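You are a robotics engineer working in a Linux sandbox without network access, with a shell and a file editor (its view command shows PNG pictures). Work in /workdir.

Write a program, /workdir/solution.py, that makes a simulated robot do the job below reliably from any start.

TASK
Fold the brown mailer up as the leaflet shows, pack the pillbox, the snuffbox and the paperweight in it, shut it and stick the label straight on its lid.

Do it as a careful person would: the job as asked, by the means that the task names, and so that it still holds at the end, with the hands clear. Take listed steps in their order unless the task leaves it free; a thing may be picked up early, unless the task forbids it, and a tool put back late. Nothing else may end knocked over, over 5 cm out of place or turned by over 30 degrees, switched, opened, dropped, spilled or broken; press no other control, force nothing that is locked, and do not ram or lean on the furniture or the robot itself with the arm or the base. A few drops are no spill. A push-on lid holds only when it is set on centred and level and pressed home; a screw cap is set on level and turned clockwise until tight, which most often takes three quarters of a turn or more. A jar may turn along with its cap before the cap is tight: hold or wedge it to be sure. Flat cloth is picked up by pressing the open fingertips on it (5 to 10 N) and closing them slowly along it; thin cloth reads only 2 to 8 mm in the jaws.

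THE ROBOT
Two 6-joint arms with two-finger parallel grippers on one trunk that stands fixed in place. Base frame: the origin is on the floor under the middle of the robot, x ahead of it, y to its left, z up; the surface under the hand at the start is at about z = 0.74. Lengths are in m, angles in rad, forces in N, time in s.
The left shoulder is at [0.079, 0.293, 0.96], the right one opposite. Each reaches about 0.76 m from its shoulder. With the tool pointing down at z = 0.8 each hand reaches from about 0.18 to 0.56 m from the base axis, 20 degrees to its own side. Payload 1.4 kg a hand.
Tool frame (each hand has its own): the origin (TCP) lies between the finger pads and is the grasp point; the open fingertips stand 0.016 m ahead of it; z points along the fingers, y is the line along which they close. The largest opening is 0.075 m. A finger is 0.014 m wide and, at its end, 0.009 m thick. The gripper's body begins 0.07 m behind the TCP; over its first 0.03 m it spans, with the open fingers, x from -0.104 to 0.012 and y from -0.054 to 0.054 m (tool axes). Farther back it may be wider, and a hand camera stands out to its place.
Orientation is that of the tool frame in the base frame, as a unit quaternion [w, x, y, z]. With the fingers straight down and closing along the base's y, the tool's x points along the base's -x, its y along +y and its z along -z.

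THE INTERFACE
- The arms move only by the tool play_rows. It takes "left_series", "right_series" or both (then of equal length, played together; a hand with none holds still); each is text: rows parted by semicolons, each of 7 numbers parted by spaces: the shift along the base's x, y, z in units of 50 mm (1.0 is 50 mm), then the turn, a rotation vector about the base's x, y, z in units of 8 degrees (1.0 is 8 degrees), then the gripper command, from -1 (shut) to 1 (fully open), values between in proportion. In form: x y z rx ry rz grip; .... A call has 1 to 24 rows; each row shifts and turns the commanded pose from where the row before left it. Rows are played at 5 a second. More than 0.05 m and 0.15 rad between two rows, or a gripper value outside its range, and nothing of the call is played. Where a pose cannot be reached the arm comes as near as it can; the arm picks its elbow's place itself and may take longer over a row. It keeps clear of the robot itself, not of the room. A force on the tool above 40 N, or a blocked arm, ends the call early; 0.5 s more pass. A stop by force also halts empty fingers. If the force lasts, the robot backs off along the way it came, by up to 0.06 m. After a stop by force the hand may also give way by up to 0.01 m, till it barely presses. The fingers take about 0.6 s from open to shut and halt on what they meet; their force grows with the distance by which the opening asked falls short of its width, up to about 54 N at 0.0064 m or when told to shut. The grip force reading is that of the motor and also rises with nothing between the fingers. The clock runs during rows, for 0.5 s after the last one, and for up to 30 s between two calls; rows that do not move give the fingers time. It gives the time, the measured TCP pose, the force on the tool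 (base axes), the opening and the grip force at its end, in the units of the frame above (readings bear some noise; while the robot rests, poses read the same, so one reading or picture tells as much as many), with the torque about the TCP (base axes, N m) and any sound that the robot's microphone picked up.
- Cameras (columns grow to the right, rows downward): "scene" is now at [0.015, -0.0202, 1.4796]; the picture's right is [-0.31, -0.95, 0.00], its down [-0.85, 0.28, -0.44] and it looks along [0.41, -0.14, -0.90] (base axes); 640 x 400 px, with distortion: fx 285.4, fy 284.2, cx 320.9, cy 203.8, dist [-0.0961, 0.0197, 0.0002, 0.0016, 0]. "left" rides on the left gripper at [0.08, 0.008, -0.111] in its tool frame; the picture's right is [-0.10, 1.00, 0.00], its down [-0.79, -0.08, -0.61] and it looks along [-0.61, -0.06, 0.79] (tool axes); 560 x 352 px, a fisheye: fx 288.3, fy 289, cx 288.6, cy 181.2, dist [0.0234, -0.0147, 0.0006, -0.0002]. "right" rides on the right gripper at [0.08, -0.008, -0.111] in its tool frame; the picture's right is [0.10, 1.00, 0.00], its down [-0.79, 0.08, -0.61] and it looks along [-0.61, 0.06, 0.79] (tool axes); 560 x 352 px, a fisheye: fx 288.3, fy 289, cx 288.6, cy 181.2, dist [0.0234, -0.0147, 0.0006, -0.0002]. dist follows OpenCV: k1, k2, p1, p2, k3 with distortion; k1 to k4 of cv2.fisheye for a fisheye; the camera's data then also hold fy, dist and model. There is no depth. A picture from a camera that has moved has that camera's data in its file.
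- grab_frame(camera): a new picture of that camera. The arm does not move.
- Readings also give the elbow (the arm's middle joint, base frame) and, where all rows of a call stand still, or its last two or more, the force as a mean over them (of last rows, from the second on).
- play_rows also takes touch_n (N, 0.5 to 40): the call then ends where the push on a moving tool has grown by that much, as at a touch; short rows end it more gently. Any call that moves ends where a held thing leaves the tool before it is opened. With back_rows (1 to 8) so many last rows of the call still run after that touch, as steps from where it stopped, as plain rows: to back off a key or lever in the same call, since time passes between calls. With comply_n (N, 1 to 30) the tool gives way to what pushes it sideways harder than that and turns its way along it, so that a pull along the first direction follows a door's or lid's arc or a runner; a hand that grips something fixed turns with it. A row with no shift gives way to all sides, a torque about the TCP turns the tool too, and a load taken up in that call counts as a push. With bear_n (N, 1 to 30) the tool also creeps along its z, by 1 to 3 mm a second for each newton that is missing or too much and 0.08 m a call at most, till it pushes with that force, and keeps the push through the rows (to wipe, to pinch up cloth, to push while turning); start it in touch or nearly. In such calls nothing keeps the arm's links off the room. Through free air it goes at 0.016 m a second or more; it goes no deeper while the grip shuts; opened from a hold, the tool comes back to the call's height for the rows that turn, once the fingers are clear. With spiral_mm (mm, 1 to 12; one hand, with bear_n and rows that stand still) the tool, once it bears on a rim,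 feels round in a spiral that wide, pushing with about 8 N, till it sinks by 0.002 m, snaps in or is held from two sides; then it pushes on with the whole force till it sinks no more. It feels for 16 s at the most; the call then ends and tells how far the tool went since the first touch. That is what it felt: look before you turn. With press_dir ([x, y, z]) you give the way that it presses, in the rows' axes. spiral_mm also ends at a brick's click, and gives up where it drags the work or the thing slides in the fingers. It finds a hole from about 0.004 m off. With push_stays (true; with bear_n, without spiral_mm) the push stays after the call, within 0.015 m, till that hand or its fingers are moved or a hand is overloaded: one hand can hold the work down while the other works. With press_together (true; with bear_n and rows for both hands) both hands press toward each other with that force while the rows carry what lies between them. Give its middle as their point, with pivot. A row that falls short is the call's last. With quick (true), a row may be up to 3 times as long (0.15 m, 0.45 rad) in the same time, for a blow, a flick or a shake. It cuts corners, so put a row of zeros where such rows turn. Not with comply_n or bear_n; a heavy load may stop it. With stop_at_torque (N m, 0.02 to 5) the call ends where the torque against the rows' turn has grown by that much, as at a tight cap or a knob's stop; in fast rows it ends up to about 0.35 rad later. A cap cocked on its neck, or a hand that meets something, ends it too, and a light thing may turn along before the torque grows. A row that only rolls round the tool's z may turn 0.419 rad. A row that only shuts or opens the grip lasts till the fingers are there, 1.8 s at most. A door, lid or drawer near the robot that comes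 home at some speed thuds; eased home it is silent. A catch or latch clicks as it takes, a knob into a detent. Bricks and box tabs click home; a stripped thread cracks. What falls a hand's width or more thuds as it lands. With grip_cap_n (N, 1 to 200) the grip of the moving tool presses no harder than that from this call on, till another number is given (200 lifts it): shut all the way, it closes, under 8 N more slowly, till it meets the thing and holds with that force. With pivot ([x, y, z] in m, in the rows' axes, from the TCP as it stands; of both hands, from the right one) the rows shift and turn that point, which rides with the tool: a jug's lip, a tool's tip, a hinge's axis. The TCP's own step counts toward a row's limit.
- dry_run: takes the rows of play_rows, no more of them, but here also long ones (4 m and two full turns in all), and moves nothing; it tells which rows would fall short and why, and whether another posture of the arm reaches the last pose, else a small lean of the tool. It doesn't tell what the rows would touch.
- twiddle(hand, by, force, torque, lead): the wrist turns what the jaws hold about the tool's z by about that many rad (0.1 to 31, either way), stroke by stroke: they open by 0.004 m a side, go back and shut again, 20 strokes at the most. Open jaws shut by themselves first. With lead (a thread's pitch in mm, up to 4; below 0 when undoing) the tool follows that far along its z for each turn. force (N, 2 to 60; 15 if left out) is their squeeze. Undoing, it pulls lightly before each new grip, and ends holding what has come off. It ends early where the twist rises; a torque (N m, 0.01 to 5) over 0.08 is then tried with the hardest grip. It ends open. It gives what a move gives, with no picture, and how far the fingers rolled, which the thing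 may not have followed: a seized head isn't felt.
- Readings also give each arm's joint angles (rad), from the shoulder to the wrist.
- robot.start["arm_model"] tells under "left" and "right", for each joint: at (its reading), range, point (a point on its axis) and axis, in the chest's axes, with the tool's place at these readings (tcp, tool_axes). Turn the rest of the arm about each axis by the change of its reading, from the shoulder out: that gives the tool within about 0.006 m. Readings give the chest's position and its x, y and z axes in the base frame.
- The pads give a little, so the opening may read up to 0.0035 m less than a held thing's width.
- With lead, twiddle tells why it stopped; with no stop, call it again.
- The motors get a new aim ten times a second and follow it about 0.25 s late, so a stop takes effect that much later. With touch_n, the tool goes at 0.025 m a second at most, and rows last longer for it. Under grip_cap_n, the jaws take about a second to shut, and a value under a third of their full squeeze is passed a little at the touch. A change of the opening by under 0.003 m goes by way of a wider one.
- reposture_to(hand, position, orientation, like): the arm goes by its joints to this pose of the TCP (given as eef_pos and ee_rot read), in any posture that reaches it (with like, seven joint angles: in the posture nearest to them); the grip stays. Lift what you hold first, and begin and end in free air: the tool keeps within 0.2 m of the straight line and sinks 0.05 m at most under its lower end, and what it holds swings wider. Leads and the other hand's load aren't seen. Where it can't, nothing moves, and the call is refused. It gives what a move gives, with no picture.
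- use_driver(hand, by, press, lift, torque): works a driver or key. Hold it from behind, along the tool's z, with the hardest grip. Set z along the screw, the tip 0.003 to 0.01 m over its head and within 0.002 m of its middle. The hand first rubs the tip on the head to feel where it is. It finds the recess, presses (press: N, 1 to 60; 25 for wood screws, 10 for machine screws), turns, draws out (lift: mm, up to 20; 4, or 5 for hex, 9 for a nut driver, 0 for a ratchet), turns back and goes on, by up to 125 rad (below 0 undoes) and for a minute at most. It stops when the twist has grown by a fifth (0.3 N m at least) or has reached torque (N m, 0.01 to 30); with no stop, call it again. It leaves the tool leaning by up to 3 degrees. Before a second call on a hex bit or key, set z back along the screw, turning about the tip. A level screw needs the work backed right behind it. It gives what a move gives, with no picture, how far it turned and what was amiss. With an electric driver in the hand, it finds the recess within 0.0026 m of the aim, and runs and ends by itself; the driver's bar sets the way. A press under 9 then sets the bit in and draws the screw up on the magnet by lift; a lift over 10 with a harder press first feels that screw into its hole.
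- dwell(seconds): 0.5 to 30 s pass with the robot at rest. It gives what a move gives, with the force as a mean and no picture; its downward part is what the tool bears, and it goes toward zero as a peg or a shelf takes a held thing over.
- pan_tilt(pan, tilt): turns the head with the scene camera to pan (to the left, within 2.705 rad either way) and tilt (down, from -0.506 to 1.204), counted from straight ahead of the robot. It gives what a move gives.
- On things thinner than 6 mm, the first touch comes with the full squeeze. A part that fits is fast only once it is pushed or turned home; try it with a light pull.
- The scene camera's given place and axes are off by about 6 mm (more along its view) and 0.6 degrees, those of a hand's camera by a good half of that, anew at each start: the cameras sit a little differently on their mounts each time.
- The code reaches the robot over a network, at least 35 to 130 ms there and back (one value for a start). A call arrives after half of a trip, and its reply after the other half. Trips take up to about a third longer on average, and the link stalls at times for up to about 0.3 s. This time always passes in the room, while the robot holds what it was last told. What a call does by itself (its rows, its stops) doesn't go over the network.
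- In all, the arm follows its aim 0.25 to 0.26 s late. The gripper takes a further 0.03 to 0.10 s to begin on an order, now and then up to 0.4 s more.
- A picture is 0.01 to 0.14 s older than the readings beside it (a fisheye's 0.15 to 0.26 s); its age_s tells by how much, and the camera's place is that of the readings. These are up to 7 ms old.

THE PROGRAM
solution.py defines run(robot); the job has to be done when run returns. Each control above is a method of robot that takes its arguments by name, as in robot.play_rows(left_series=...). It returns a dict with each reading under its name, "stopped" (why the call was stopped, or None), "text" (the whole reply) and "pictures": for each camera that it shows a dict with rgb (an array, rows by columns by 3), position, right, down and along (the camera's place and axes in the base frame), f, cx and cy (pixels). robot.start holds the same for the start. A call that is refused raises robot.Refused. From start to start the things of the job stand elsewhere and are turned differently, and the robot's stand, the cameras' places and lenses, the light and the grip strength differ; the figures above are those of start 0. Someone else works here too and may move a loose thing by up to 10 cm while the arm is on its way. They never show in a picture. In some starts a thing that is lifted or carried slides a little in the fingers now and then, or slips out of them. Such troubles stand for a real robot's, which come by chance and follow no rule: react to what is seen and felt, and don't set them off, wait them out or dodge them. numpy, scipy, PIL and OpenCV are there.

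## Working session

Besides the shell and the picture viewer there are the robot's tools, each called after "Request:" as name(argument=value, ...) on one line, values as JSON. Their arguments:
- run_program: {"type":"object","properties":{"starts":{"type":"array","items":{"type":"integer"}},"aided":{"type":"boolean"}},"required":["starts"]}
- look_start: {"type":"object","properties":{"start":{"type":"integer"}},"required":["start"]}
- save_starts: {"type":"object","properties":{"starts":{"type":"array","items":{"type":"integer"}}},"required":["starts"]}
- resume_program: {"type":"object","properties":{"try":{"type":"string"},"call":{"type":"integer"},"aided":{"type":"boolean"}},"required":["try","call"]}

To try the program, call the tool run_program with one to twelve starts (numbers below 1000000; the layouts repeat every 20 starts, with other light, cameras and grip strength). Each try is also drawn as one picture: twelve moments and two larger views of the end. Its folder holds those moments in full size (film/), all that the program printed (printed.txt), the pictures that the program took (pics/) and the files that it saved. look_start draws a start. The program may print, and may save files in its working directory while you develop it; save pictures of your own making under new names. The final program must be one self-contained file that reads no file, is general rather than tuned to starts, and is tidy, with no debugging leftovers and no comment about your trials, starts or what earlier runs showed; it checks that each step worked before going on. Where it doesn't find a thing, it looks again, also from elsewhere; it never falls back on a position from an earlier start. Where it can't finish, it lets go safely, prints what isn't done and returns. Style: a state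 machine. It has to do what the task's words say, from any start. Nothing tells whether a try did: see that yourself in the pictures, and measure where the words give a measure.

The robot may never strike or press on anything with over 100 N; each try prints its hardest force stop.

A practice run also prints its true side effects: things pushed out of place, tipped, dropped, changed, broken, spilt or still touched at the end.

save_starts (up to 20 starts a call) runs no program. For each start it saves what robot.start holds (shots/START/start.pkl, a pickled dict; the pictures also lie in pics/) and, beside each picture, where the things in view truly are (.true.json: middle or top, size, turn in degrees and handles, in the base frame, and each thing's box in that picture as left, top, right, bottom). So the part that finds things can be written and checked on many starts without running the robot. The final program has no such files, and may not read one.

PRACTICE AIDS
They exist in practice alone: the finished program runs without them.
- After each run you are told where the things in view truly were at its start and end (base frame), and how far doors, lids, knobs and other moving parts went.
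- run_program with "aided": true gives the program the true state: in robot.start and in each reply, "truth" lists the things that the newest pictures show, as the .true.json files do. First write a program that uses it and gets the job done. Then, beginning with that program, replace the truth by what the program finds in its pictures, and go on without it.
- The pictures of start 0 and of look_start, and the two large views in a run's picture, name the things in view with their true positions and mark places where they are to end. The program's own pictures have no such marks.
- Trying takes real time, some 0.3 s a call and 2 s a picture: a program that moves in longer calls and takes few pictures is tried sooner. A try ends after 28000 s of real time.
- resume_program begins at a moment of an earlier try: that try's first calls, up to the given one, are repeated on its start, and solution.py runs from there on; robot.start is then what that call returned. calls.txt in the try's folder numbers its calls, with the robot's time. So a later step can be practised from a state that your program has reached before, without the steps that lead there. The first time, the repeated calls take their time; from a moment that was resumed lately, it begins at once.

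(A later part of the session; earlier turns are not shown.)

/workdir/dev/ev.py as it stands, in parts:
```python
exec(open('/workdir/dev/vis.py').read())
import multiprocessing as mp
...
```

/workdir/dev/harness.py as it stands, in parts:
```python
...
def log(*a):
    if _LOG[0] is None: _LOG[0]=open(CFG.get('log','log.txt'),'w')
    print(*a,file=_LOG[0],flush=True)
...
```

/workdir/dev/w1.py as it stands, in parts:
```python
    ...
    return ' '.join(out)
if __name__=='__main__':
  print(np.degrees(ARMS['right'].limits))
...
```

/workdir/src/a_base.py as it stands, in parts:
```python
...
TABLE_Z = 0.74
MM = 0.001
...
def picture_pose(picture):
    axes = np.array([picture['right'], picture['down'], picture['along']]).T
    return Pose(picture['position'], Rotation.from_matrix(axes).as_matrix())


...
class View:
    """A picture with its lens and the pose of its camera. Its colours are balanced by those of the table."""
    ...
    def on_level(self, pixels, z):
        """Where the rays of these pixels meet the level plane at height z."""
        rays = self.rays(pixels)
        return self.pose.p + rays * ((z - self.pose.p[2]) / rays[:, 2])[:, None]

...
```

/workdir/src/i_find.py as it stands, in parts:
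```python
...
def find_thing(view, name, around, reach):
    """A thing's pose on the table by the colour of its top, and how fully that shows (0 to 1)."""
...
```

```bash
cd /workdir; cat src/i_find.py src/i_things.py src/j_label.py; cat dev/harness.py dev/x1.py
```

```text
# --------------------------------------- things and label in pictures

def level_grid(around, reach, cell, z):
    """Points of a level grid, rows along y and columns along x."""
    xs, ys = (np.arange(-r, r + cell / 2, cell) + middle for middle, r in zip(around, np.broadcast_to(reach, 2)))
    return np.stack([*np.meshgrid(xs, ys), np.full((len(ys), len(xs)), z)], -1)


def best_match(evidence, cell, inner, outer, yaws=(0,)):
    """Where a patch of evidence fills a rounded box of half sizes `inner` and ends before `outer`: score, row, column, yaw."""
    grid, best = level_grid((0, 0), np.hypot(*outer) // cell * cell + 3 * cell, cell, 0), (-np.inf,)
    padded = np.pad(np.float32(evidence), len(grid) // 2)
    for yaw in yaws:
        spots, power = np.abs(Pose.level(0, 0, yaw, 0).local(grid)[..., :2]), 2 if inner[0] == inner[1] else 8
        core, near, rim = (((spots / size) ** power).sum(axis=2) < 1 for size in (inner, outer, np.add(outer, 3 * cell)))
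        scores = cv2.matchTemplate(padded, np.float32(core / core.sum() - 1.5 * (rim & ~near) / (rim & ~near).sum()), cv2.TM_CCORR)
        _, score, _, (column, row) = cv2.minMaxLoc(scores)
        best = max(best, (score, row, column, yaw))
    return best


MARKS = {'pillbox': (22, (14, 14), (20, 20)), 'snuffbox': (22, (11, 18), (17, 25)), 'paperweight': (9, (14, 14), (27, 27))}


def find_thing(view, name, around, reach):
    """A thing's pose on the table by the colour of its top, and how fully that shows (0 to 1)."""
    height, inner, outer = (np.multiply(size, MM) for size in MARKS[name])
    cell = 0.002 if np.max(reach) > 0.15 else 0.001
    grid = level_grid(around, reach, cell, TABLE_Z + height)
    pixels = view.project(grid)
    red, yellow, light = (view.sample(image, pixels) for image in (view.red, view.yellow, view.light))
    marks = {'pillbox': (red > 0.23) & (yellow < 0.12), 'snuffbox': (red < -0.12) & (yellow > 0.1)}
    rims = cv2.dilate(np.uint8(marks['pillbox'] | marks['snuffbox']), np.ones((round(0.012 / cell),) * 2))
    gold = ((yellow > 0.17) | (light > 520) & (yellow > 0.09)) & (red > -0.04) & (rims == 0)
    mark = marks.get(name, cv2.morphologyEx(np.uint8(gold), cv2.MORPH_CLOSE, np.ones((round(0.006 / cell) | 1,) * 2)) > 0)
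    score, row, column, yaw = best_match(mark, cell, inner, outer, range(0, 180, 15) if name == 'snuffbox' else (0,))
    middle = grid[row, column]
    for _ in range(3 * (score > 0.2)):
        points = grid[mark & (np.linalg.norm(grid - middle, axis=2) < outer[1] + 0.002)]
        middle, (xx, xy, _, yy) = points.mean(axis=0), np.cov(points[:, :2].T).ravel()
        yaw = np.degrees(np.arctan2(2 * xy, xx - yy)) / 2 + 90
    return Pose.level(*middle[:2], yaw), score


LABEL_LENGTH, LABEL_WIDTH, LABEL_Z = 75, 50, TABLE_Z + FEEDER_SIZE[2]


def fit_label(view, label):
    """The label's pose, set right within its own plane by its bright edges, and the share of them that shows."""
    half = np.array([LABEL_LENGTH, LABEL_WIDTH, 0]) / 2
    outward = np.repeat([EX, -EX, EY, -EY], [9, 9, 13, 13], axis=0)
    along = np.concatenate([np.linspace(-0.85, 0.85, count) for count in (9, 9, 13, 13)])
    points = half * (outward + along[:, None] * np.cross(EZ, outward))
    J = np.c_[outward[:, :2], np.cross(points, outward)[:, 2], np.ones(len(points))]
    for reach in (8, 5, 3):
        offsets = np.arange(-reach - 2, reach + 2.1, 0.25)
        light = view.sample(view.light, view.project(label.apply((points[:, None] + offsets[:, None] * outward[:, None]) * MM)), np.nan)
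        drop = np.nan_to_num(light[:, :-16] - light[:, 16:]) * (light[:, :-16] > 430)
        top = (drop - 0.8 * drop.max(axis=1, keepdims=True)).clip(0) + 1e-9
        miss, clear, step = top @ offsets[8:-8] / top.sum(axis=1), drop.max(axis=1) > 90, np.zeros(4)
        for width in (reach, 2, 1):
            robust = J.T * clear / (1 + ((miss - J @ step) / width) ** 2)
            step = np.linalg.solve(robust @ J + np.diag([0.01, 0.01, 10, 3]), robust @ miss)
        label = label * Pose((step[0] * MM, step[1] * MM, 0), turn(step[2] * EZ))
    return label, np.mean(clear & (np.abs(miss - J @ step) < 1.5))


def find_label(view, around, reach, z=LABEL_Z):
    """The pose of a label that lies level at this height, and how fully it shows (0 to 1)."""
    cell = 0.002
    grid = level_grid(around, reach, cell, z)
    white = view.sample((view.light > 450) & (np.abs(view.red) < 0.04) & (np.abs(view.yellow) < 0.06), view.project(grid))
    white = cv2.morphologyEx(white, cv2.MORPH_CLOSE, np.ones((5, 5)))
    filled, row, column, yaw = best_match(white, cell, (0.033, 0.021), (0.042, 0.030), range(-80, 81, 8))
    label, edged = fit_label(view, Pose.level(*grid[row, column, :2], yaw, z))
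    return label, min(filled + 0.1, edged)


# ---------------------------------------------------------- things to pack

Thing = namedtuple('Thing', 'width length u lean')
THINGS = {'pillbox': Thing(40, 40, 8, 35), 'paperweight': Thing(38, 38, 8, 35), 'snuffbox': Thing(34, 50, -12, 29)}
SLOTS, SLOT_ROOM = (-43, 43, 0), 47
GRASP_HEIGHT, SPARE_OPENING = 11 * MM, 26 * MM

Grasp = namedtuple('Grasp', 'yaw lean width')


def inside(spot, box):
    u, v, _ = box.local(spot) / MM
    return abs(u) < 42 and abs(v) < 82


def in_the_way(spot, middle):
    """Whether a thing stands where the left hand works on a mailer that lies at this y."""
    return spot[1] - middle < (0.375 if spot[0] < 0.37 else 0.305)


def grasp_pose(spot, grasp):
    """The tip pose that has a thing standing on this spot between the left hand's pads."""
    return Pose(spot + GRASP_HEIGHT * EZ, attitude(grasp.yaw, grasp.lean, grasp.yaw + 180)) * Pose((0, 0, 6 * MM))


def clearance(pose, gap, spots):
    """How far the hand stays from things standing on these spots."""
    points = pose.apply(np.vstack([finger_hull(gap), HAND_HULL]))
    return min((np.maximum(np.linalg.norm((points - spot)[:, :2], axis=1) - 0.028, points[:, 2] - spot[2] - 0.026).min() for spot in spots), default=1.0)


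def grasp_room(rig, spot, grasp, others):
    pose = grasp_pose(spot, grasp)
    poses, gap = [pose, pose.shifted(0.036 * EZ)], grasp.width + SPARE_OPENING
    room = min(rig.room('left', poses), 1.5 * clearance(pose, gap, others), 4 * hand_distances(poses, gap, rig.card).min() - 0.016, 0.022)
    return room - 0.00003 * abs(grasp.yaw + 15) - 0.00004 * abs(grasp.lean - 30)


def choose_grasp(rig, name, spot, others, packing):
    """The most roomy grasp of a thing, or None. For packing, it has to suit the thing's place in the box."""
    thing = THINGS[name]
    if thing.width == thing.length:
        ways = [(yaw, thing.width) for yaw in range(-105, 61, 15)]
    else:
        ways = [(wrap(spot.yaw + 90 * k), thing.width if k % 2 else thing.length) for k in range(4) if k % 2 or not packing]
    grasps = [Grasp(yaw, lean, width * MM) for yaw, width in ways for lean in ([thing.lean] if packing else [30, 15, 0, -15, 38, 45])]
    room, grasp = max((grasp_room(rig, spot.p, grasp, others) - 0.2 * (grasp.width - thing.width * MM), grasp) for grasp in grasps)
    return grasp if room > (0.008 if packing else -0.015) else None


def choose_aside(rig, name, grasp, middle, others):
    """Where to set a thing down so that it is out of the way and stands as packing needs it."""
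    thing, best = THINGS[name], (-np.inf, None)
    yaws = (-15, -50, -90, 20) if thing.width == thing.length else (-15, -40, 10) if grasp.width < 0.04 else (-90, -70, 60)
    for rank, (y, x) in enumerate((y, x) for y in (0.325, 0.395) for x in (0.47, 0.395, 0.545, 0.43, 0.51)):
        spot = np.array([x, middle + y, TABLE_Z])
        for yaw in yaws if all(np.linalg.norm(spot - other) > 0.068 for other in others) else ():
            room = grasp_room(rig, spot, grasp._replace(yaw=yaw), others) - 0.001 * rank
            if room > best[0]:
                best = room, grasp_pose(spot, grasp._replace(yaw=yaw))
    return best[1]


def pick(rig, spot, grasp):
    """Grasp a thing from just above it and lift it a little. Tells whether it is in the hand."""
    pose = grasp_pose(spot, grasp)
    above = Leg(pose.shifted(0.035 * EZ), min(grasp.width + SPARE_OPENING, OPENING))
    if rig.move('left', [above, pose], 0.07):
        rig.grip('left', 0)
        if holds(rig, grasp) and rig.move('left', [pose.shifted(0.036 * EZ)], 0.06, carrying=True) and holds(rig, grasp):
            return True
    rig.grip('left', above.gap)
    rig.move('left', [above])
    return False


def holds(rig, grasp):
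    return abs(rig.opening('left') + 0.0015 - grasp.width) < 0.004


def carry(rig, grasp, way):
    """Carry the held thing along the way, let it go at the end and draw the hand up. Tells whether it got there."""
    if not (rig.move('left', way[:-1], 0.12, carrying=True) and holds(rig, grasp)):
        return False
    rig.move('left', way[-1:], 0.05, carrying=True)
    rig.grip('left', grasp.width + 0.006)
    rig.move('left', way[-2:-1])
    return True


def slot_room(v, taken):
    return min((abs(v - other) for other in taken), default=np.inf)


def way_into_box(box, u, v, grasp):
    """Poses beside the box, over a place on its floor and at that place."""
    grasp = grasp._replace(yaw=box.yaw)
    goal = grasp_pose(box.apply(np.array([u, v, CARD]) * MM), grasp)
    return [grasp_pose(box.apply((-0.02, 0.17, 0.072)), grasp), goal.shifted(box.R @ (-0.004, 0, 0.069)), goal]


def widen_slot(rig, box, slot, taken):
    """Put the shut fingertips between the things in the box and open them, to make room for one more."""
    grasp = Grasp(0, 35, 0)
    entry = max(range(-60, 61, 2), key=lambda v: min(slot_room(v, taken), 36) - 0.2 * abs(v - slot))
    way, (beside, above, goal) = (way_into_box(box, 4, v, grasp) for v in (entry, slot))
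    rows = rig.swing('left', beside.shifted(0.03 * EZ), 0)
    rig.play({'left': rows + rig.line('left', way[1:2], 0.12, after=rows[-1])})
    if rig.move('left', way[2:], 0.05):
        rig.play({'left': rig.line('left', [Leg(goal, (56 - abs(slot) / 4) * MM)], 0.03, least=8)})
    rig.move('left', [Leg(None, 0.02), above, beside.shifted(0.03 * EZ)], 0.12)


def pack(rig, name, grasp, box, slot):
    """Carry the held thing over the left wall to its place in the box."""
    way = way_into_box(box, THINGS[name].u, slot, grasp)
    carry(rig, grasp, way)
    rig.move('left', [way[0].shifted(0.03 * EZ)], 0.15)


# ---------------------------------------------------------------- the label

LABEL_DEPTH, OVERHANG = 8, 24
LABEL_PLACE = np.array([2, -26, LID_HEIGHT + CARD / 2])
LAY_PITCH, OVER_LID = 55, (8, 70)
LAY = [(24.5, 50), (24.5, 41), (18, 30), (14, 20), (12.3, 13), (11.5, 8.5)]

Hold = namedtuple('Hold', 'roll slant pitch')


def label_pose(place, hold, along, up):
    """The tip pose for the right hand with the near end of a label between its jaws; `along` counts from that end."""
    axes = about(EY, -hold.pitch) @ attitude(hold.roll, hold.slant, 90)
    return place * Pose(np.array([along - LABEL_LENGTH / 2, 0, up]) * MM, axes)


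def label_place(box):
    return box * Pose(LABEL_PLACE * MM)


def scoop(label, hold):
    """Legs that bring the lower finger under the label's free end, and lift that end while the jaws shut."""
    finger, jaws = np.array([sind(hold.pitch), -cosd(hold.pitch)]), np.array([cosd(hold.pitch), sind(hold.pitch)])
    wide, bend = max(20, (7 - LABEL_DEPTH * finger[1]) / jaws[1]), 0.66 * (90 - hold.pitch)
    touch = LABEL_DEPTH * finger
    tips = [((-5, 30), wide + 6), ((-5, touch[1] - 4), wide + 6), (touch - (0, 4), wide + 6)]
    tips += [(touch + OVERHANG * np.array([1 - cosd(bend * share), sind(bend * share)]), wide * (1 - share)) for share in (0, 0.5, 1)]
    return [Leg(label_pose(label, hold, *(tip + gap / 2 * jaws)), gap * MM) for tip, gap in tips]


def label_in_hand(tip, hold):
    """Where a label that is held so should be; it droops a little."""
    end = tip * label_pose(Pose(), hold, LABEL_LENGTH / 2, 0).inverse() * Pose(R=about(EY, 93 - hold.pitch))
    return end * Pose((LABEL_LENGTH / 2 - LABEL_DEPTH) * MM * EX)


def approach_label(rig, legs):
    rows = rig.swing('right', legs[0].pose.shifted(0.03 * EZ), legs[0].gap)
    return rows + rig.line('right', legs[:3], 0.04, after=rows[-1])


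def choose_hold(rig, label, box):
    """The flattest way to hold the label that leaves room, both on the feeder and over the lid."""
    arm, holds = rig.arms['right'], []
    for roll in (-90, 90):
        for slant in range(-30, 31, 15):
            laying = Hold(roll, slant, LAY_PITCH)
            laid = min(arm.room(label_pose(label_place(box), laying, *key)) for key in (LAY[-1], (-25, 14), OVER_LID))
            for pitch in (55, 45, 35, 25, 15):
                hold = laying._replace(pitch=pitch)
                poses = [leg.pose for leg in scoop(label, hold)[1:3]] + [label_pose(label, hold, 25, 90)]
                room = min(laid, 0.016, *map(arm.room, poses))
                if room > -0.002:
                    holds.append((room - 0.00008 * abs(slant) - 0.0005 * (LAY_PITCH - pitch) - 0.002 * (roll > 0), hold))
    for _, hold in sorted(holds, reverse=True):
        if rig.in_reach('right', approach_label(rig, scoop(label, hold))):
            return hold
    raise Failure('could not reach the label')


def take_label(rig, label, hold):
    """Pinch the label's free end and peel it off the feeder."""
    legs = scoop(label, hold)
    rig.play({'right': approach_label(rig, legs)})
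    rig.move('right', legs[3:], 0.008)
    rig.grip('right', 0)
    rig.move('right', [label_pose(label, hold, *key) for key in ((17, 27), (25, 55), (25, 90))], 0.04)


def label_spot(along, aside=0):
    """A point over the label's place, in the left side's terms."""
    return LABEL_PLACE + (along - LABEL_LENGTH / 2, aside, 1)


def lay_label(rig, box, hold, slip):
    """Set the label's far end on the lid, lay the rest down, pin it with the other hand and draw the jaws off it."""
    place, left, att = label_place(box) * slip.inverse(), Side(box, 'left'), (75, 20, 36)

    def leg(along, up, gap=0):
        return Leg(label_pose(place, hold, along, up), gap * MM)

    rig.move('right', [leg(*key) for key in LAY], 0.03)
    hold_down(rig, left, label_spot(66), att, 8, 0, 50)
    rig.move('left', [left.leg(label_spot(64) + 9 * EZ, att), left.leg(label_spot(47) + 10 * EZ, att), left.leg(label_spot(47), att, -10 * EZ)], 0.05)
    rig.move('right', [leg(12.5, 11.5, 8)], 0.01)
    rig.grip('right', 0.008)
    rig.move('right', [leg(-12, 11.5, 8)], 0.02)
    rig.move('right', [leg(-25, 14, 8), leg(-25, 50, 8)], 0.04)
    rig.play({'left': let_up(rig, 'left', 0.04 * EZ)})


def press_label(rig, box):
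    """Dab the whole label down, from the part that sticks towards its ends."""
    left, att, legs = Side(box, 'left'), tilted(20, 12), []
    for gap, stops in ((3, (42, 30, 18, 6, 56, 69)), (29, (69, 56, 43, 30, 18, 6))):
        for along in stops:
            over = left.leg(label_spot(along) + 9 * EZ, att, gap=gap)
            legs += [over, left.leg(label_spot(along), att, -8 * EZ), over]
    rows = rig.swing('left', legs[0].pose.shifted(0.04 * EZ), legs[0].gap)
    rig.play({'left': rows + rig.line('left', legs + [legs[-1].pose.shifted(0.06 * EZ)], 0.04, after=rows[-1])})


# ---- DEV HARNESS
import pickle, os, time, traceback, inspect, sys, types
np.set_printoptions(linewidth=200, suppress=True, precision=1)
TRUE_NAME={'front':'front wall','back':'back wall','lid':'lid','tuck':'tuck flap'}
CENTRE={'front':(-78.9,0),'back':(78.9,0),'lid':(156.2,0),'tuck':(230.2,0)}
for _h in HANDS:
    for _a,_b,_c in (('front ear','front ear',(-77.7,117.3)),('back ear','back ear',(77.7,117.3)),('wing','lid wing',(157,106.8)),('outer','outer wall',(0,126)),('top','wall top',(0,156.8)),('inner','inner wall',(0,187))):
        TRUE_NAME[_h+' '+_a]=_h+' '+_b; CENTRE[_h+' '+_a]=(_c[0],_c[1]*SIDE[_h])
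CFG=dict(truth=True,stop=None,resume=None,snap=True)
_LOG=[None]
def log(*a):
    if _LOG[0] is None: _LOG[0]=open(CFG.get('log','log.txt'),'w')
    print(*a,file=_LOG[0],flush=True)
SPENT,CALLS=Counter(),Counter()
class Spy:
    def __init__(s, robot, n=0):
        s.r=robot; s.start=robot.start; s.Refused=robot.Refused; s.n=n; s.truth={}; s.now={}; s.clock=0; s.take(robot.start)
    def take(s,r):
        s.clock=r.get('clock',s.clock)
        if r.get('truth'):
            s.now={t['name'].replace('brown mailer ',''):t for t in r['truth']}
            for k in ('brown mailer','label feeder','label','pillbox','snuffbox','paperweight'):
                if k in s.now and k in s.truth and k!='label':
                    d=np.linalg.norm(np.subtract(s.now[k]['centre'],s.truth[k]['centre']))
                    if d>0.02: log('   MOVED',k,'%d mm'%(d*1000),s.now[k]['centre'],s.now[k]['yaw'],s.now[k]['tilt'],'call',s.n)
            s.truth.update(s.now)
    def __getattr__(s, name):
        def call(**k):
            s.n+=1
            t0=time.time(); r=getattr(s.r,name)(**k); SPENT[name]+=time.time()-t0; CALLS[name]+=1
            if name!='dry_run': s.take(r)
            if name in('play_rows','dwell'):
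                ex=[l for l in r['text'].split('\n') if l and not l.startswith(('left_','right_','clock','chest','head','left joints','right joints','stops so far'))]
                if ex or r['stopped']: log('   [call %d]'%s.n,r['stopped'],ex)
            return r
        return call
def _mkpose(p,R): return Pose(p,R)
_m=types.ModuleType('devmod'); _m._mkpose=_mkpose; _mkpose.__module__='devmod'; sys.modules['devmod']=_m
Pose.__reduce__=lambda s:(_mkpose,(s.p,s.R))
def short(n): return ''.join({'right':'R','left':'L','outer':'o','inner':'i','top':'t','front':'F','back':'B','ear':'e','wing':'w'}.get(w,w) for w in n.split())
def fmt_angles(a,hide=()): return ' '.join('%s=%d'%(short(n),round(v)) for n,v in a.items() if abs(v)>=1 and n not in hide)
def true_angles(T): return {n:T[k]['now'] for n,k in TRUE_NAME.items() if k in T}
def true_mailer(T,now=None):
    now=now or T; A=true_angles(T); P=Mailer(Pose(),A).panel_poses()
    pairs=[(P[n].apply(np.r_[CENTRE[n],1.4]*MM),now[k]['centre']) for n,k in TRUE_NAME.items() if k in now and ('wing' not in n and n not in('lid','tuck') and 'ear' not in n or abs(A.get('back',0))<1)]
    if 'brown mailer' in now: pairs+=[(np.zeros(3),now['brown mailer']['centre'])]*2
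    if len(pairs)<3: return None
    a,b=(np.array(x)[:,:2] for x in zip(*pairs)); a0,b0=a-a.mean(0),b-b.mean(0)
    yaw=np.degrees(np.arctan2((a0[:,0]*b0[:,1]-a0[:,1]*b0[:,0]).sum(),(a0*b0).sum()))
    if np.sqrt((a0**2).sum())<0.1 and 'brown mailer' in now: yaw=now['brown mailer']['yaw']+90
    return Mailer(Pose.level(*(b.mean(0)-about(EZ,yaw)[:2,:2]@a.mean(0)),yaw),A)
def fmt_pose(p): return '(%.1f %.1f %.1f)'%(p.p[0]*1000,p.p[1]*1000,p.yaw)
def status(rig,hide=()):
    s=rig.robot; m=true_mailer(s.truth,s.now)
    return fmt_angles(true_angles(s.truth),hide)+(' | '+fmt_pose(m.pose)+(' t%d'%s.now['brown mailer']['tilt'] if s.now.get('brown mailer',{}).get('tilt') else '') if m else '')
def pack_view(v): return dict(rgb=v.rgb,focal=v.focal,centre=v.centre,dist=v.dist,fisheye=v.fisheye,pose=(v.pose.p,v.pose.R),name=v.name)
def unpack_view(d): return View(dict(rgb=d['rgb'],f=d['focal'][0],fy=d['focal'][1],cx=d['centre'][0]+.5,cy=d['centre'][1]+.5,dist=d['dist'],model='fisheye' if d['fisheye'] else ''),Pose(*d['pose']),d['name'])
JOB=[None]
def snap(rig,views,tag,**kw):
    if CFG['snap']:
        pickle.dump(dict(views=[pack_view(v) for v in views],truth=rig.robot.truth,now=rig.robot.now,off=getattr(JOB[0],'off',Pose()),
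        hands={h:(rig.tip(h).p,rig.tip(h).R,rig.opening(h),rig.joints(h)) for h in HANDS},**kw),open('snap_%04d_%s.pkl'%(rig.robot.n,tag),'wb'))
def unsnap(path):
    d=pickle.load(open(path,'rb'))
    if 'views' in d: d['views']=[unpack_view(v) for v in d['views']]
    else: d['views']=[unpack_view(d)]
    return d
def watch_plays(job):
    rig=job.rig; orig=rig.play
    def play(rows,*a,**k):
        ok=orig(rows,*a,**k); f=sys._getframe(1)
        while f.f_code.co_name in('move','grip','stroke','play'): f=f.f_back
        box=job.mailer.pose if job.mailer else Pose()
        log('  %3d %s:%d'%(rig.robot.n,f.f_code.co_name,f.f_lineno-f.f_code.co_firstlineno),'' if ok else 'STOP',
            *['%s%s d%s g%d'%(h[0],Side(box,h).local(rig.tip(h).p).round().astype(int),(Side(box,h).local(rig.aimed(h).p)-Side(box,h).local(rig.tip(h).p)).round().astype(int),rig.opening(h)*1000) for h in rows],'|',status(rig,HIDE[0]))
        return ok
    rig.play=play
HIDE=[()]
_fit_mailer=fit_mailer
def fit_mailer(views,before,expected,fixed):
    t0=time.process_time(); m,q=_fit_mailer(views,before,expected,fixed); job=JOB[0]
    if job:
        s=job.rig.robot; t=true_mailer(s.truth,s.now); bad=''
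        if t:
            e=t.pose.step_to(m.pose); bad='err(%.0f %.0f %.1f) '%(e[0]*1000,e[1]*1000,np.degrees(e[5]))
            bad+=' '.join('%s %d/%d'%(short(n),m[n],t[n]) for n in NAMES[1:] if TRUE_NAME[n] in s.now and abs(m[n]-t[n])>(3.5 if n in('front','back','lid') else 7) and n not in fixed and n.split()[-1] not in('top','inner'))
        log('  SEEN q%d %.1fs'%(q,time.process_time()-t0),fmt_angles({n:v for n,v in m.angles.items() if abs(v)>4 and n not in fixed}),fmt_pose(m.pose),bad)
        snap(job.rig,views,'survey',before=(before.pose,before.angles),expected=expected,fixed=fixed)
    return m,q
class LogEyes(Eyes):
    def err(s,name,P,turn=0):
        t=s.rig.robot.truth.get(name)
        return name+' '+('None' if P is None else fmt_pose(P)+(' err %s %d'%(((P.p[:2]-t['centre'][:2])/MM).round(),wrap(P.yaw-t['yaw']-turn,180)) if t else ''))
    def find_blank(s,attempt):
        b=Eyes.find_blank(s,attempt); t=true_mailer(s.rig.robot.truth,s.rig.robot.now); log('  BLANK',b and fmt_pose(b),t and fmt_pose(t.pose)); return b
    def find_things(s):
        r=Eyes.find_things(s); log('  THINGS',*[s.err(n,P) for n,P in r.items()]); return r
    def look_closely(s,name,spot,grasp):
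        r=Eyes.look_closely(s,name,spot,grasp); log('  CLOSE',s.err(name,r),grasp); return r
    def find_label(s):
        r=Eyes.find_label(s); log('  LABEL',s.err('label',r,90)); return r
    def look_at_label(s,label):
        r=Eyes.look_at_label(s,label); log('  LABEL',s.err('label',r,90)); return r
    def label_slip(s,hold):
        r=Eyes.label_slip(s,hold); log('  SLIP',r and fmt_pose(r),hold); return r
    def label_on_lid(s,box):
        r=Eyes.label_on_lid(s,box); log('  ONLID',r and fmt_pose(r)); return r
_run=run
def run(robot):
    t0=time.time(); job=JOB[0]=Job(Spy(robot)); rig=job.rig; job.eyes=LogEyes(rig); watch_plays(job); state=job.find_blank
    lg=globals()['let_go']
    def let_go_logged(r): log('LET GO',traceback.format_exc()[-420:]); lg(r)
    globals()['let_go']=let_go_logged
    try:
        while state and state.__name__!=CFG['stop']:
            last=rig.robot.n
            if len(job.locked)==2: HIDE[0]=[n for n in PANELS if 'ear' in n or n.split()[-1] in STRIP]
            nxt=job.step(state)
            if rig.robot.n!=last: log('== %s from call %d t=%d real=%d:'%(state.__name__,last,rig.robot.clock,time.time()-t0),status(rig))
            if state.__name__ in CFG: CFG[state.__name__](job)
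            state=nxt
        if 'after' in CFG: CFG['after'](job)
    except Failure as e: print('FAILURE',state.__name__,e); log('FAILURE',e)
    except Exception: print(traceback.format_exc()[-400:]); log(traceback.format_exc())
    print('end t=%d cpu=%d'%(rig.robot.clock,time.process_time()),status(rig,HIDE[0]))
    log('spent',{k:(CALLS[k],round(v)) for k,v in SPENT.items()})
    log('repeats',{k:v for k,v in job.attempts.items() if v>1})

def after(job):
    rig=job.rig
    if 'label' in rig.robot.truth:
        t=rig.robot.truth['label']; b=true_mailer(rig.robot.truth,rig.robot.now).pose
        log('LABEL AT',(b.local(t['centre'])/MM).round(),round(wrap(t['yaw']+90-b.yaw)),t['tilt'],job.hold)
def probe(job):
    rig=job.rig; label=job.label; arm=rig.arms['right']
    if label.p[0]>0.34: return
    job.eyes.look_at_label(label)
    for roll in (-90,90):
        for pitch in (55,45,35,25,15):
            out=[]
            for slant in (-45,-30,-15,0,15,30,45):
                legs=scoop(label,Hold(roll,slant,pitch)); room=min(arm.room(l.pose) for l in legs[1:3])
                try: ok=room>-0.02 and rig.in_reach('right',approach_label(rig,legs))
                except Failure: ok=False
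                out.append('%4d%s'%(room*1000,'*' if ok else ' '))
            log('HOLDS',roll,pitch,*out)
CFG.update(after=after,find_label=probe)
```

View /workdir/runs/089_start79/pics/157_left.png

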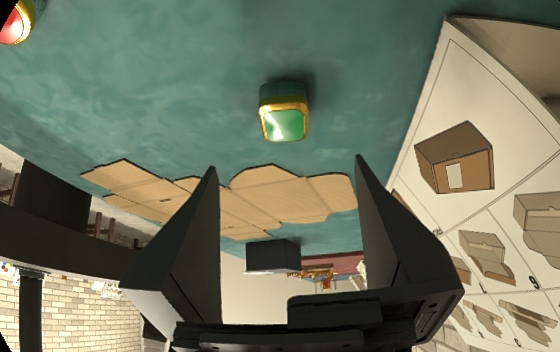

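```bash
cd /workdir; cat dev/off.py | head -40; cat dev/vis.py | head -60; ls runs/089_start79/pics | tail -30; cat runs/089_start79/pics/157_left.json | head -c 900
```

```text
# offline: load src + harness, and a start
import glob,pickle,sys
exec(''.join(open(p).read() for p in sorted(glob.glob('/workdir/src/*.py'))+['/workdir/dev/harness.py']))
CFG['log']='/tmp/log.txt'
def panel_poses(box,a): return Mailer(box,a).panel_poses()
def start(n): return pickle.load(open('/workdir/shots/%d/start.pkl'%n,'rb'))
import json
def things(n):
    d=json.load(open('/workdir/shots/%d/pics/000_scene.true.json'%n))
    if not isinstance(d,list): d=[v for v in d.values() if isinstance(v,list) and v and isinstance(v[0],dict)][0]
    return {t['name']:t for t in d}
exec(open('/workdir/dev/off.py').read())
from PIL import Image
def truth_of(d):
    m=true_mailer(d['truth'],d['now']) or Mailer(d['before'][0],true_angles(d['truth']))
    return m
def overlay(v,m,pose=None,scale=2,box=None,colour=(0,255,255),img=None):
    im=cv2.resize(v.rgb,None,fx=scale,fy=scale,interpolation=cv2.INTER_CUBIC) if img is None else img
    allp=[]
    for n,P in m.panel_poses().items():
        o=PANELS[n].outline; o=np.vstack([a+(b-a)*t for a,b in zip(o,np.roll(o,-1,0)) for t in np.arange(0,1,.1)])
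        px=(v.project(P.apply(o),pose)+.5)*scale-.5; allp.append(px)
        for p in px: cv2.circle(im,tuple(np.round(p).astype(int)),0,colour,-1)
    return im,np.vstack(allp)
def crop(im,px,w,h):
    c=((px.min(0)+px.max(0))/2).astype(int); x=int(np.clip(c[0]-w//2,0,im.shape[1]-w)); y=int(np.clip(c[1]-h//2,0,im.shape[0]-h))
    return im[y:y+h,x:x+w]
def path_of(t):
    r,c=t.split(':'); a,b=r.split('/'); return glob.glob('/workdir/runs/%s_start%s/snap_%s_*.pkl'%(a,b,c))[0]
def show(V,m,size=440):
    fit=Fit(V,m); out=[]
    for v,e,sc in zip(V,fit.edges(m),(2.5,1.25,1.25)):
        im=cv2.resize(v.rgb,None,fx=sc,fy=sc,interpolation=cv2.INTER_CUBIC); px=(v.project(e.points)+.5)*sc-.5
        for p,s in zip(px,e.support): cv2.circle(im,tuple(np.round(p).astype(int)),1,(0,255,0) if s>0.1 else (255,0,0) if s<-0.1 else (255,255,0),-1)
        out.append(crop(im,px,size+60,size))
    return np.hstack(out)
154_scene.json
154_scene.png
157_left.json
157_left.png
161_scene.json
161_scene.png
164_left.json
164_left.png
168_scene.json
168_scene.png
171_left.json
171_left.png
175_scene.json
175_scene.png
178_left.json
178_left.png
182_scene.json
182_scene.png
185_left.json
185_left.png
189_scene.json
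189_scene.png
192_left.json
192_left.png
196_scene.json
196_scene.png
199_left.json
199_left.png
202_scene.json
202_scene.png
{"position": [0.5317, 0.3369, 0.8787], "right": [0.9792, -0.1768, 0.0999], "down": [-0.1565, -0.3433, 0.9261], "along": [-0.1295, -0.9224, -0.3638], "f": 288.3, "cx": 288.6, "cy": 181.2, "fy": 289.0, "dist": [0.0234, -0.0147, 0.0006, -0.0002], "model": "fisheye", "age_s": 0.19}
```

```bash
cd /workdir; ls dev/g1[0-5].py; for f in dev/g13.py dev/g14.py dev/g15.py; do echo "## $f"; head -30 $f; done; grep -h "CLOSE" runs/089_*/log.txt | cut -c1-110 | head -70
```

```text
dev/g10.py
dev/g11.py
dev/g12.py
dev/g13.py
dev/g14.py
dev/g15.py
## dev/g13.py
exec(open('/workdir/dev/opt.py').read())
HP=np.vstack([p.v for p in BODY.values()])
def marg(h,pose,gap):
    q,miss=ARMS[h].solve(pose,ARMS[h].home,true=False)
    if miss>1e-3: return -99
    lim=ARMS[h].limits; m=np.degrees(np.minimum(q-lim[:,0],lim[:,1]-q).min())
    if m<4: return m*2
    return min(m*2,blockm(h,q,gap)[0]+8,(pose.apply(HP)[:,2].min()-TABLE_Z)*1000)
sl=(45,30,15,0,-15,-30,-45)
print('              ',*['%3d'%l for l in sl]*2)
import sys
for x in (float(sys.argv[1]),):
 for y in (0.0,-0.06):
  for yaw in (0,15,30,45):
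    box=Pose.level(x,y,yaw); place=box*Pose(np.array(LABEL_PLACE)*MM); out=[]
    for roll in (90,-90):
      for s in sl:
        ok=[p for p in (75,65,55,45) if all(marg('right',label_pose(place,Hold('right',roll,s),a,u,p),0.01)>=8 for a,u in ((8,45),(-15,8)))]
        out.append('%3d'%ok[0] if ok else '  -')
    print('%.2f %5.2f %3d'%(x,y,yaw),*out)
## dev/g14.py
exec(open('/workdir/dev/opt.py').read())
ref={'right':unsnap('runs/080_start16/snap_f2.pkl'),'left':unsnap('runs/082_start16/snap_side.pkl')}
st1={'back':88,'front':86,'left back ear':90,'right front ear':90,'right back ear':90,'left outer':40,'left top':25}
rows=[]
for point,att in (((-60,150,230),(10,-8,24)),((-70,160,220),(25,-8,22)),((-60,140,220),(45,-6,16))):
  ims=[]
  for bx,by,stt in ((0.305,0,{'back':26}),(0.41,0,st1),(0.41,0.13,st1)):
    box=Pose.level(bx,by,0); txt=''
    for h in HANDS:
        pose=Side(box,h).pose(np.add(point,(max(0,(0.38-bx)*1000),0,0)),att); c,q=clear(h,pose,0.075,Scene(box,stt)); txt+=' | '+fmt({k:v for k,v in c.items() if v[0]<40})
    print(point,att,bx,by,txt)
    v=ref['right']; cam=pose*ARMS['right'].given_mount; im=np.where((v.rgb.max(axis=2)<75)[...,None],v.rgb,200).astype(np.uint8).copy()
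    for n,T in panel_poses(box,stt).items():
        o=PANELS[n].outline; o=np.vstack([np.linspace(a,b,5) for a,b in zip(o,np.roll(o,-1,0))])
        cv2.polylines(im,[v.project(T.apply(o),cam).astype(np.int32)],True,(255,0,0),1)
    ims.append(im[::-1,::-1])
  rows.append(np.hstack(ims))
cv2.imwrite('v/a.png',cv2.resize(np.vstack(rows)[...,::-1],None,fx=0.75,fy=0.75,interpolation=cv2.INTER_AREA))
## dev/g15.py
exec(open('/workdir/dev/off.py').read())
low=pickle.load(open('/tmp/low16.pkl','rb'))
for h,z in (('right',0.822),('left',0.770)):
    best={}
    for tag,P,box in low[h]:
        if tag.split('/')[0] in('clear_table','pack_things','take_label','stick_label','park','find_label','centre_blank'): continue
        P=P[P[:,2]<z]
        if not len(P): continue
        k=tag.split(':')[0]; b=best.setdefault(k,{})
        for x,y in zip((P[:,0]/0.04).astype(int),P[:,1]*SIDE[h]*1000): b[x]=max(b.get(x,-999),y)
    print(h.ljust(30),*['%4d'%(x*40) for x in range(4,17)])
    for k,b in best.items():
        if max(b.values())>170: print(k.ljust(30),*['%4d'%b[x] if x in b else '   .' for x in range(4,17)])
for n in range(20):
    t=things(n)['label']; L=Pose.level(*t['centre'][:2],t['yaw']+90); C=L.apply(lattice((-15,105),(59,),0)); print(n,(C[:,:2]*1000).astype(int).tolist(),end='; ')
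  CLOSE snuffbox (577.2 224.7 39.6) err [ 4. -5.] -2 Grasp(yaw=-44.382772066578184, lean=30, width=0.034)
  CLOSE paperweight (348.3 188.7 62.0) err [ 2. -3.] 88 Grasp(yaw=-30, lean=30, width=0.038)
  CLOSE pillbox (244.9 107.0 26.5) err [ 4. -3.] 79 Grasp(yaw=60, lean=-15, width=0.04)
  CLOSE pillbox (565.2 325.5 142.1) err [ 3. -4.] -58 Grasp(yaw=-30, lean=35, width=0.04)
  CLOSE paperweight (393.1 324.1 68.4) err [ 3. -4.] 80 Grasp(yaw=-15, lean=35, width=0.038)
  CLOSE snuffbox (468.8 326.3 75.1) err [ 3. -3.] 0 Grasp(yaw=-9.58775564472819, lean=29, width=0.034)
  CLOSE pillbox (416.0 372.5 147.2) err [-3.  3.] -32 Grasp(yaw=-15, lean=30, width=0.04)
  CLOSE paperweight (546.0 296.6 70.8) err [-1.  3.] 86 Grasp(yaw=-15, lean=30, width=0.038)
  CLOSE snuffbox (404.0 282.4 40.6) err [-3.  2.] 0 Grasp(yaw=-48.58246444630191, lean=30, width=0.034)
  CLOSE snuffbox (258.7 142.2 127.7) err [-1. -6.] 0 Grasp(yaw=39.42486003362603, lean=-15, width=0.034)
  CLOSE pillbox (523.7 134.9 146.0) err [-2. -6.] -69 Grasp(yaw=-30, lean=30, width=0.04)
  CLOSE paperweight (480.1 56.1 78.0) err [-2. -6.] 89 Grasp(yaw=-15, lean=30, width=0.038)
  CLOSE pillbox (391.2 324.9 145.2) err [-4. -6.] -83 Grasp(yaw=-15, lean=35, width=0.04)
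  CLOSE pillbox (314.8 368.1 134.5) err [-2. -4.] 85 Grasp(yaw=-45, lean=35, width=0.04)
  CLOSE paperweight (546.3 323.8 74.7) err [ 0. -7.] 85 Grasp(yaw=-15, lean=35, width=0.038)
  CLOSE snuffbox (471.0 325.4 49.4) err [-1. -6.] 0 Grasp(yaw=-38.59056037518053, lean=29, width=0.034)
  CLOSE paperweight (278.9 229.5 2.0) err [11. -8.] -41 Grasp(yaw=-15, lean=-15, width=0.038)
  CLOSE pillbox (392.8 204.8 154.3) err [10. -8.] -13 Grasp(yaw=-15, lean=30, width=0.04)
  CLOSE pillbox (398.5 409.1 165.0) err [12. -7.] -3 Grasp(yaw=-15, lean=35, width=0.04)
  CLOSE paperweight (546.3 335.3 56.6) err [ 14. -11.] 88 Grasp(yaw=-30, lean=35, width=0.038)
  CLOSE snuffbox (443.6 346.1 75.2) err [13. -8.] 0 Grasp(yaw=-15.296512650794057, lean=29, width=0.034)
  CLOSE pillbox (505.2 218.1 6.6) err [ 2. -5.] -75 Grasp(yaw=-15, lean=30, width=0.04)
  CLOSE snuffbox (344.9 212.7 82.8) err [-2. -3.] -2 Grasp(yaw=-7.844423145119663, lean=30, width=0.034)
  CLOSE paperweight (457.0 62.1 58.6) err [ 1. -4.] 56 Grasp(yaw=-15, lean=30, width=0.038)
  CLOSE paperweight (456.5 61.8 77.7) err [ 1. -4.] 75 Grasp(yaw=-15, lean=30, width=0.038)
  CLOSE pillbox (469.9 365.3 137.6) err [ 4. -5.] 54 Grasp(yaw=0, lean=35, width=0.04)
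  CLOSE paperweight (546.8 361.8 56.6) err [ 7. -8.] 54 Grasp(yaw=-30, lean=35, width=0.038)
  CLOSE paperweight (469.3 326.3 69.4) err [ 4. -6.] 61 Grasp(yaw=-15, lean=35, width=0.038)
  CLOSE snuffbox (401.5 365.2 75.3) err [ 3. -4.] 0 Grasp(yaw=-11.827104543726477, lean=29, width=0.034)
  CLOSE snuffbox (397.1 332.9 79.2) err [ 1. -5.] 0 Grasp(yaw=-9.088224367865564, lean=29, width=0.034)
  CLOSE snuffbox (363.0 382.2 13.3) err [4. 6.] -2 Grasp(yaw=-75.36785435037461, lean=30, width=0.034)
  CLOSE snuffbox (368.9 381.1 21.1) err [4. 6.] 0 Grasp(yaw=-68.78554446411152, lean=30, width=0.034)
  CLOSE paperweight (437.5 285.8 73.1) err [4. 5.] 20 Grasp(yaw=-15, lean=30, width=0.038)
  CLOSE pillbox (639.3 278.8 146.8) err [7. 5.] 68 Grasp(yaw=-15, lean=30, width=0.04)
  CLOSE pillbox (281.4 147.2 125.0) err [-8. -7.] -53 Grasp(yaw=-60, lean=30, width=0.04)
  CLOSE snuffbox (384.2 128.6 8.0) err [ -7. -11.] -2 Grasp(yaw=-79.60359226166253, lean=30, width=0.034)
  CLOSE paperweight (461.6 100.6 74.3) err [ -7. -11.] -10 Grasp(yaw=-15, lean=30, width=0.038)
  CLOSE pillbox (470.2 322.8 151.5) err [ -4. -13.] -72 Grasp(yaw=-15, lean=35, width=0.04)
  CLOSE paperweight (547.3 321.5 55.6) err [ -1. -14.] -29 Grasp(yaw=-30, lean=35, width=0.038)
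  CLOSE snuffbox (392.8 325.4 76.3) err [ -4. -11.] 0 Grasp(yaw=-10.147396423492523, lean=29, width=0.034)
  CLOSE pillbox (275.9 429.9 129.0) err [-3. -0.] 43 Grasp(yaw=-60, lean=30, width=0.04)
  CLOSE paperweight (380.5 392.1 72.3) err [-3.  1.] 36 Grasp(yaw=-15, lean=30, width=0.038)
  CLOSE snuffbox (293.8 305.7 166.7) err [-1. -1.] 0 Grasp(yaw=76.29101258566095, lean=30, width=0.034)
  CLOSE pillbox (467.8 445.7 163.8) err [-2.  1.] 32 Grasp(yaw=-15, lean=35, width=0.04)
  CLOSE paperweight (395.6 447.2 71.4) err [-1.  1.] 35 Grasp(yaw=-15, lean=35, width=0.038)
  CLOSE snuffbox (549.3 445.9 73.7) err [-1.  1.] 0 Grasp(yaw=-14.248154611496943, lean=29, width=0.034)
  CLOSE snuffbox (417.2 385.2 16.6) err [-5. 14.] -1 Grasp(yaw=-74.4823744596037, lean=30, width=0.034)
  CLOSE pillbox (224.4 342.8 58.3) err [-6. 14.] -14 Grasp(yaw=-15, lean=-15, width=0.04)
  CLOSE paperweight (474.6 274.0 73.5) err [-5. 14.] -57 Grasp(yaw=-15, lean=30, width=0.038)
  CLOSE pillbox (396.8 430.7 160.4) err [-5. 15.] 87 Grasp(yaw=-15, lean=35, width=0.04)
  CLOSE pillbox (426.4 358.0 2.4) err [-8. 13.] -39 Grasp(yaw=-15, lean=35, width=0.04)
  CLOSE pillbox (428.4 360.2 146.5) err [-6. 15.] -75 Grasp(yaw=-15, lean=35, width=0.04)
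  CLOSE paperweight (546.0 432.0 71.9) err [-2. 13.] -59 Grasp(yaw=-15, lean=35, width=0.038)
  CLOSE snuffbox (469.3 429.8 75.9) err [-4. 14.] -1 Grasp(yaw=-11.72522915172408, lean=29, width=0.034)
  CLOSE snuffbox (352.7 321.5 147.2) err [-2. -7.] 0 Grasp(yaw=59.21833617951938, lean=30, width=0.034)
  CLOSE pillbox (216.8 492.9 2.7) err [-1. -6.] 71 Grasp(yaw=-45, lean=-15, width=0.04)
  CLOSE pillbox (395.7 503.0 121.7) err [  1. -10.] -54 Grasp(yaw=-60, lean=35, width=0.04)
  CLOSE paperweight (470.5 437.1 169.4) err [95. -7.] -2 Grasp(yaw=-15, lean=35, width=0.038)
  CLOSE paperweight (469.9 436.6 170.1) err [94. -7.] -1 Grasp(yaw=-15, lean=35, width=0.038)
  CLOSE paperweight (376.3 436.2 70.5) err [ 0. -8.] 78 Grasp(yaw=-15, lean=35, width=0.038)
  CLOSE snuffbox (471.1 435.5 75.8) err [ 0. -9.] 0 Grasp(yaw=-10.281380955771965, lean=29, width=0.034)
  CLOSE snuffbox (397.6 278.3 130.5) err [-2. -6.] 0 Grasp(yaw=37.80883807658779, lean=30, width=0.034)
  CLOSE paperweight (477.0 280.2 73.7) err [-3. -5.] -46 Grasp(yaw=-15, lean=30, width=0.038)
  CLOSE pillbox (278.1 276.8 119.9) err [-3. -5.] -23 Grasp(yaw=-60, lean=30, width=0.04)
  CLOSE pillbox (545.7 331.2 149.0) err [-2. -5.] -38 Grasp(yaw=-15, lean=35, width=0.04)
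  CLOSE paperweight (468.4 331.6 87.7) err [-3. -5.] -32 Grasp(yaw=0, lean=35, width=0.038)
  CLOSE snuffbox (395.4 332.3 75.2) err [-4. -5.] 0 Grasp(yaw=-11.333764340818334, lean=29, width=0.034)
  CLOSE paperweight (359.3 275.4 87.2) err [ 6. -5.] 44 Grasp(yaw=0, lean=30, width=0.038)
  CLOSE pillbox (292.8 264.5 123.4) err [ 7. -4.] 32 Grasp(yaw=-60, lean=30, width=0.04)
  CLOSE snuffbox None Grasp(yaw=-94.92696307823167, lean=30, width=0.034)
```

```bash
cd /workdir; grep -l "err \[95" runs/089_*/log.txt; cat > dev/c1.py <<'EOF'
exec(open('/workdir/dev/vis.py').read())
import re,os
def load(p):
    j=json.load(open(p.replace('.png','.json'))); j['rgb']=np.array(Image.open(p).convert('RGB'))
    return View(j,picture_pose(j),'left')
def closes(run):
    L=open(run+'/log.txt').read().split('\n'); out=[]; n=0
    pics={int(os.path.basename(p).split('_')[0]):p for p in glob.glob(run+'/pics/*_left.png')}
    for l in L:
        m=re.match(r'\s+(\d+) \w+:\d+',l)
        if m: n=int(m.group(1))
        m=re.match(r'\s+CLOSE (\w+) (?:\(([-\d.]+) ([-\d.]+) ([-\d.]+)\) err \[\s*([-\d.]+)\s+([-\d.]+)\s*\])?',l)
        if m:
            k=min((k for k in pics if k>=n),default=None)
            spot=None if m.group(2) is None else np.array([float(m.group(2))-float(m.group(5)),float(m.group(3))-float(m.group(6))])*MM
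            out.append((m.group(1),pics[k],spot))
    return out
ALL=[c for r in sorted(glob.glob('/workdir/runs/089_start*')+glob.glob('/workdir/runs/09*_start*')) for c in closes(r)]
if __name__=='__main__':
  ims=[]; seen=set()
  for name,p,spot in ALL:
    if spot is None:
        if p.split('/')[3] in seen: continue
        seen.add(p.split('/')[3])
    v=load(p); c=v.on_level([[285,110]],TABLE_Z+0.022)[0,:2]
    P,s=find_thing(v,name,c,0.12)
    if name!='pillbox' or s<0.85:
        im=v.rgb[55:175,225:345].copy(); cv2.putText(im,'%.2f %s'%(s,p.split('/')[3][-2:]),(2,12),0,0.42,(255,255,0),1); ims.append((name,im))
  ims=[i for _,i in sorted(ims,key=lambda x:x[0])]
  while len(ims)%10: ims.append(ims[0]*0)
  Image.fromarray(np.vstack([np.hstack(ims[k:k+10]) for k in range(0,len(ims),10)])).save('v/a.png')
EOF
python3 dev/c1.py
```

```text
runs/089_start74/log.txt
```

View /workdir/v/a.png

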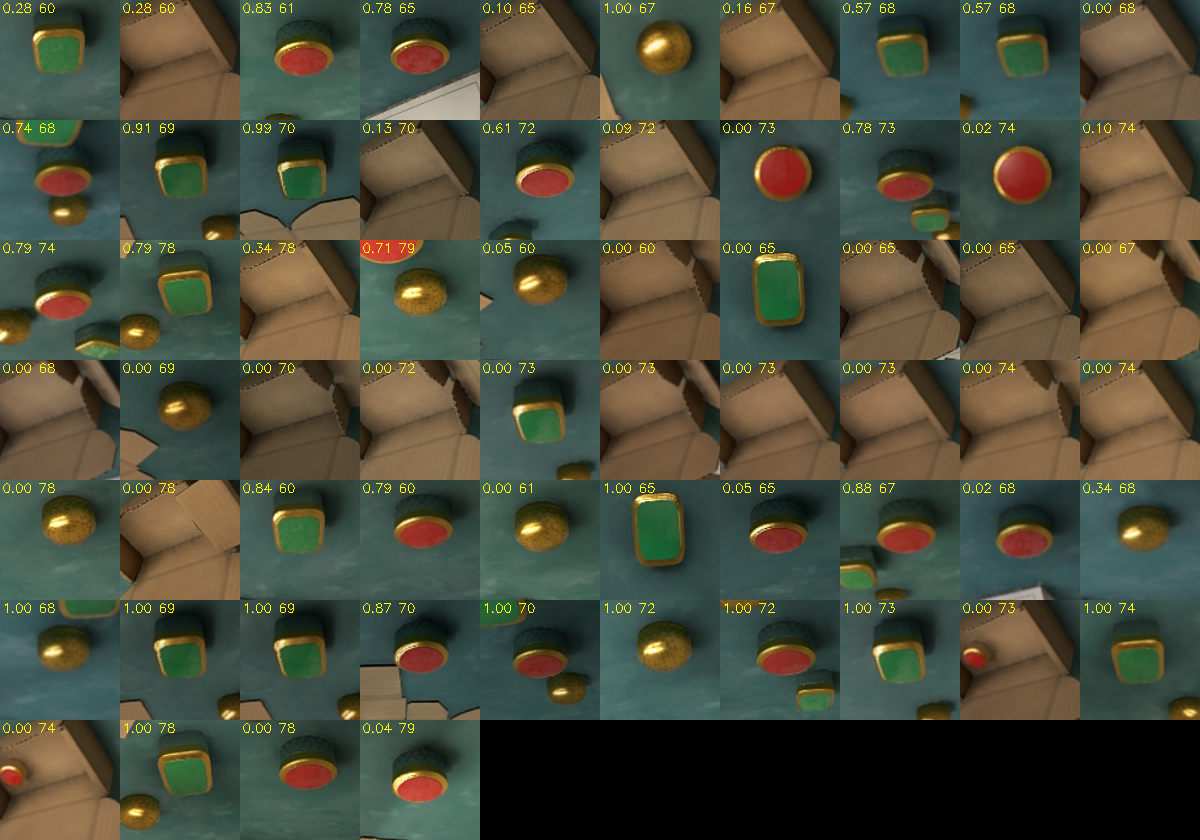

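```bash
cd /workdir; grep -B2 -m2 "CLOSE snuffbox None" runs/089_start79/log.txt | cut -c1-120; sed -i 's/k=min((k for k in pics if k>=n),default=None)/k=min(pics,key=lambda k:abs(k-n+0.4-D))/; s/^def closes/D=0\ndef closes/' dev/c1.py; grep -n "grab_frame" runs/089_start79/calls.txt | sed -n 30,36p | cut -c1-120;  grep -c dry_run runs/089_start79/calls.txt; ls runs/089_start79/pics | grep left.png | tr '\n' ' '
```

```text
  136 look_closely:3  l[239 256  68] d[-1  1 -1] g75 |  | (318.1 -81.9 8.8)
  137 look:2  l[239 256  68] d[-1  1 -2] g75 |  | (318.1 -81.9 8.8)
  CLOSE snuffbox None Grasp(yaw=-94.92696307823167, lean=30, width=0.034)
--
  142 look_closely:3  l[239 255  68] d[-2  2 -1] g75 |  | (318.1 -81.9 8.8)
  143 look:2  l[240 255  68] d[-3  2 -2] g75 |  | (318.1 -81.9 8.8)
  CLOSE snuffbox None Grasp(yaw=-94.1852240710814, lean=30, width=0.034)
147:147 158.5 s grab_frame
150:150 164.1 s grab_frame
153:153 169.1 s grab_frame
156:156 174.8 s grab_frame
159:159 179.7 s grab_frame
162:162 185.5 s grab_frame
165:165 190.4 s grab_frame
45
000_left.png 007_left.png 010_left.png 014_left.png 017_left.png 021_left.png 024_left.png 028_left.png 032_left.png 126_left.png 142_left.png 157_left.png 164_left.png 171_left.png 178_left.png 185_left.png 192_left.png 199_left.png 
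```

```bash
cd /workdir; python3 - <<'EOF'
s=open('dev/c1.py').read()
a=s.index("    pics={"); b=s.index("ALL=")
s=s[:a]+'''    pics=[p for p in sorted(glob.glob(run+'/pics/*_left.png')) if json.load(open(p.replace('.png','.json')))['position'][2]<0.955 and json.load(open(p.replace('.png','.json')))['position'][1]>0.03]
    pics=[p for p in pics if (lambda j:j['position'][2]+0.181*(picture_pose(j).R@MOUNT)[2]<0.79)(json.load(open(p.replace('.png','.json'))))]
    C=[m for m in (re.match(r'\\s+CLOSE (\\w+) (\\(?)',l) for l in L) if m]
    if len(C)!=len(pics): print(run,len(C),len(pics))
    return [(m.group(1),p,m.group(2) or None) for m,p in zip(C,pics)]
MOUNT=np.array([0,-0.23,0.97])
'''+s[b:]
open('dev/c1.py','w').write(s)
EOF
python3 dev/c1.py
```

```text
/workdir/runs/089_start60 6 0
/workdir/runs/089_start65 7 6
/workdir/runs/089_start74 7 6
```

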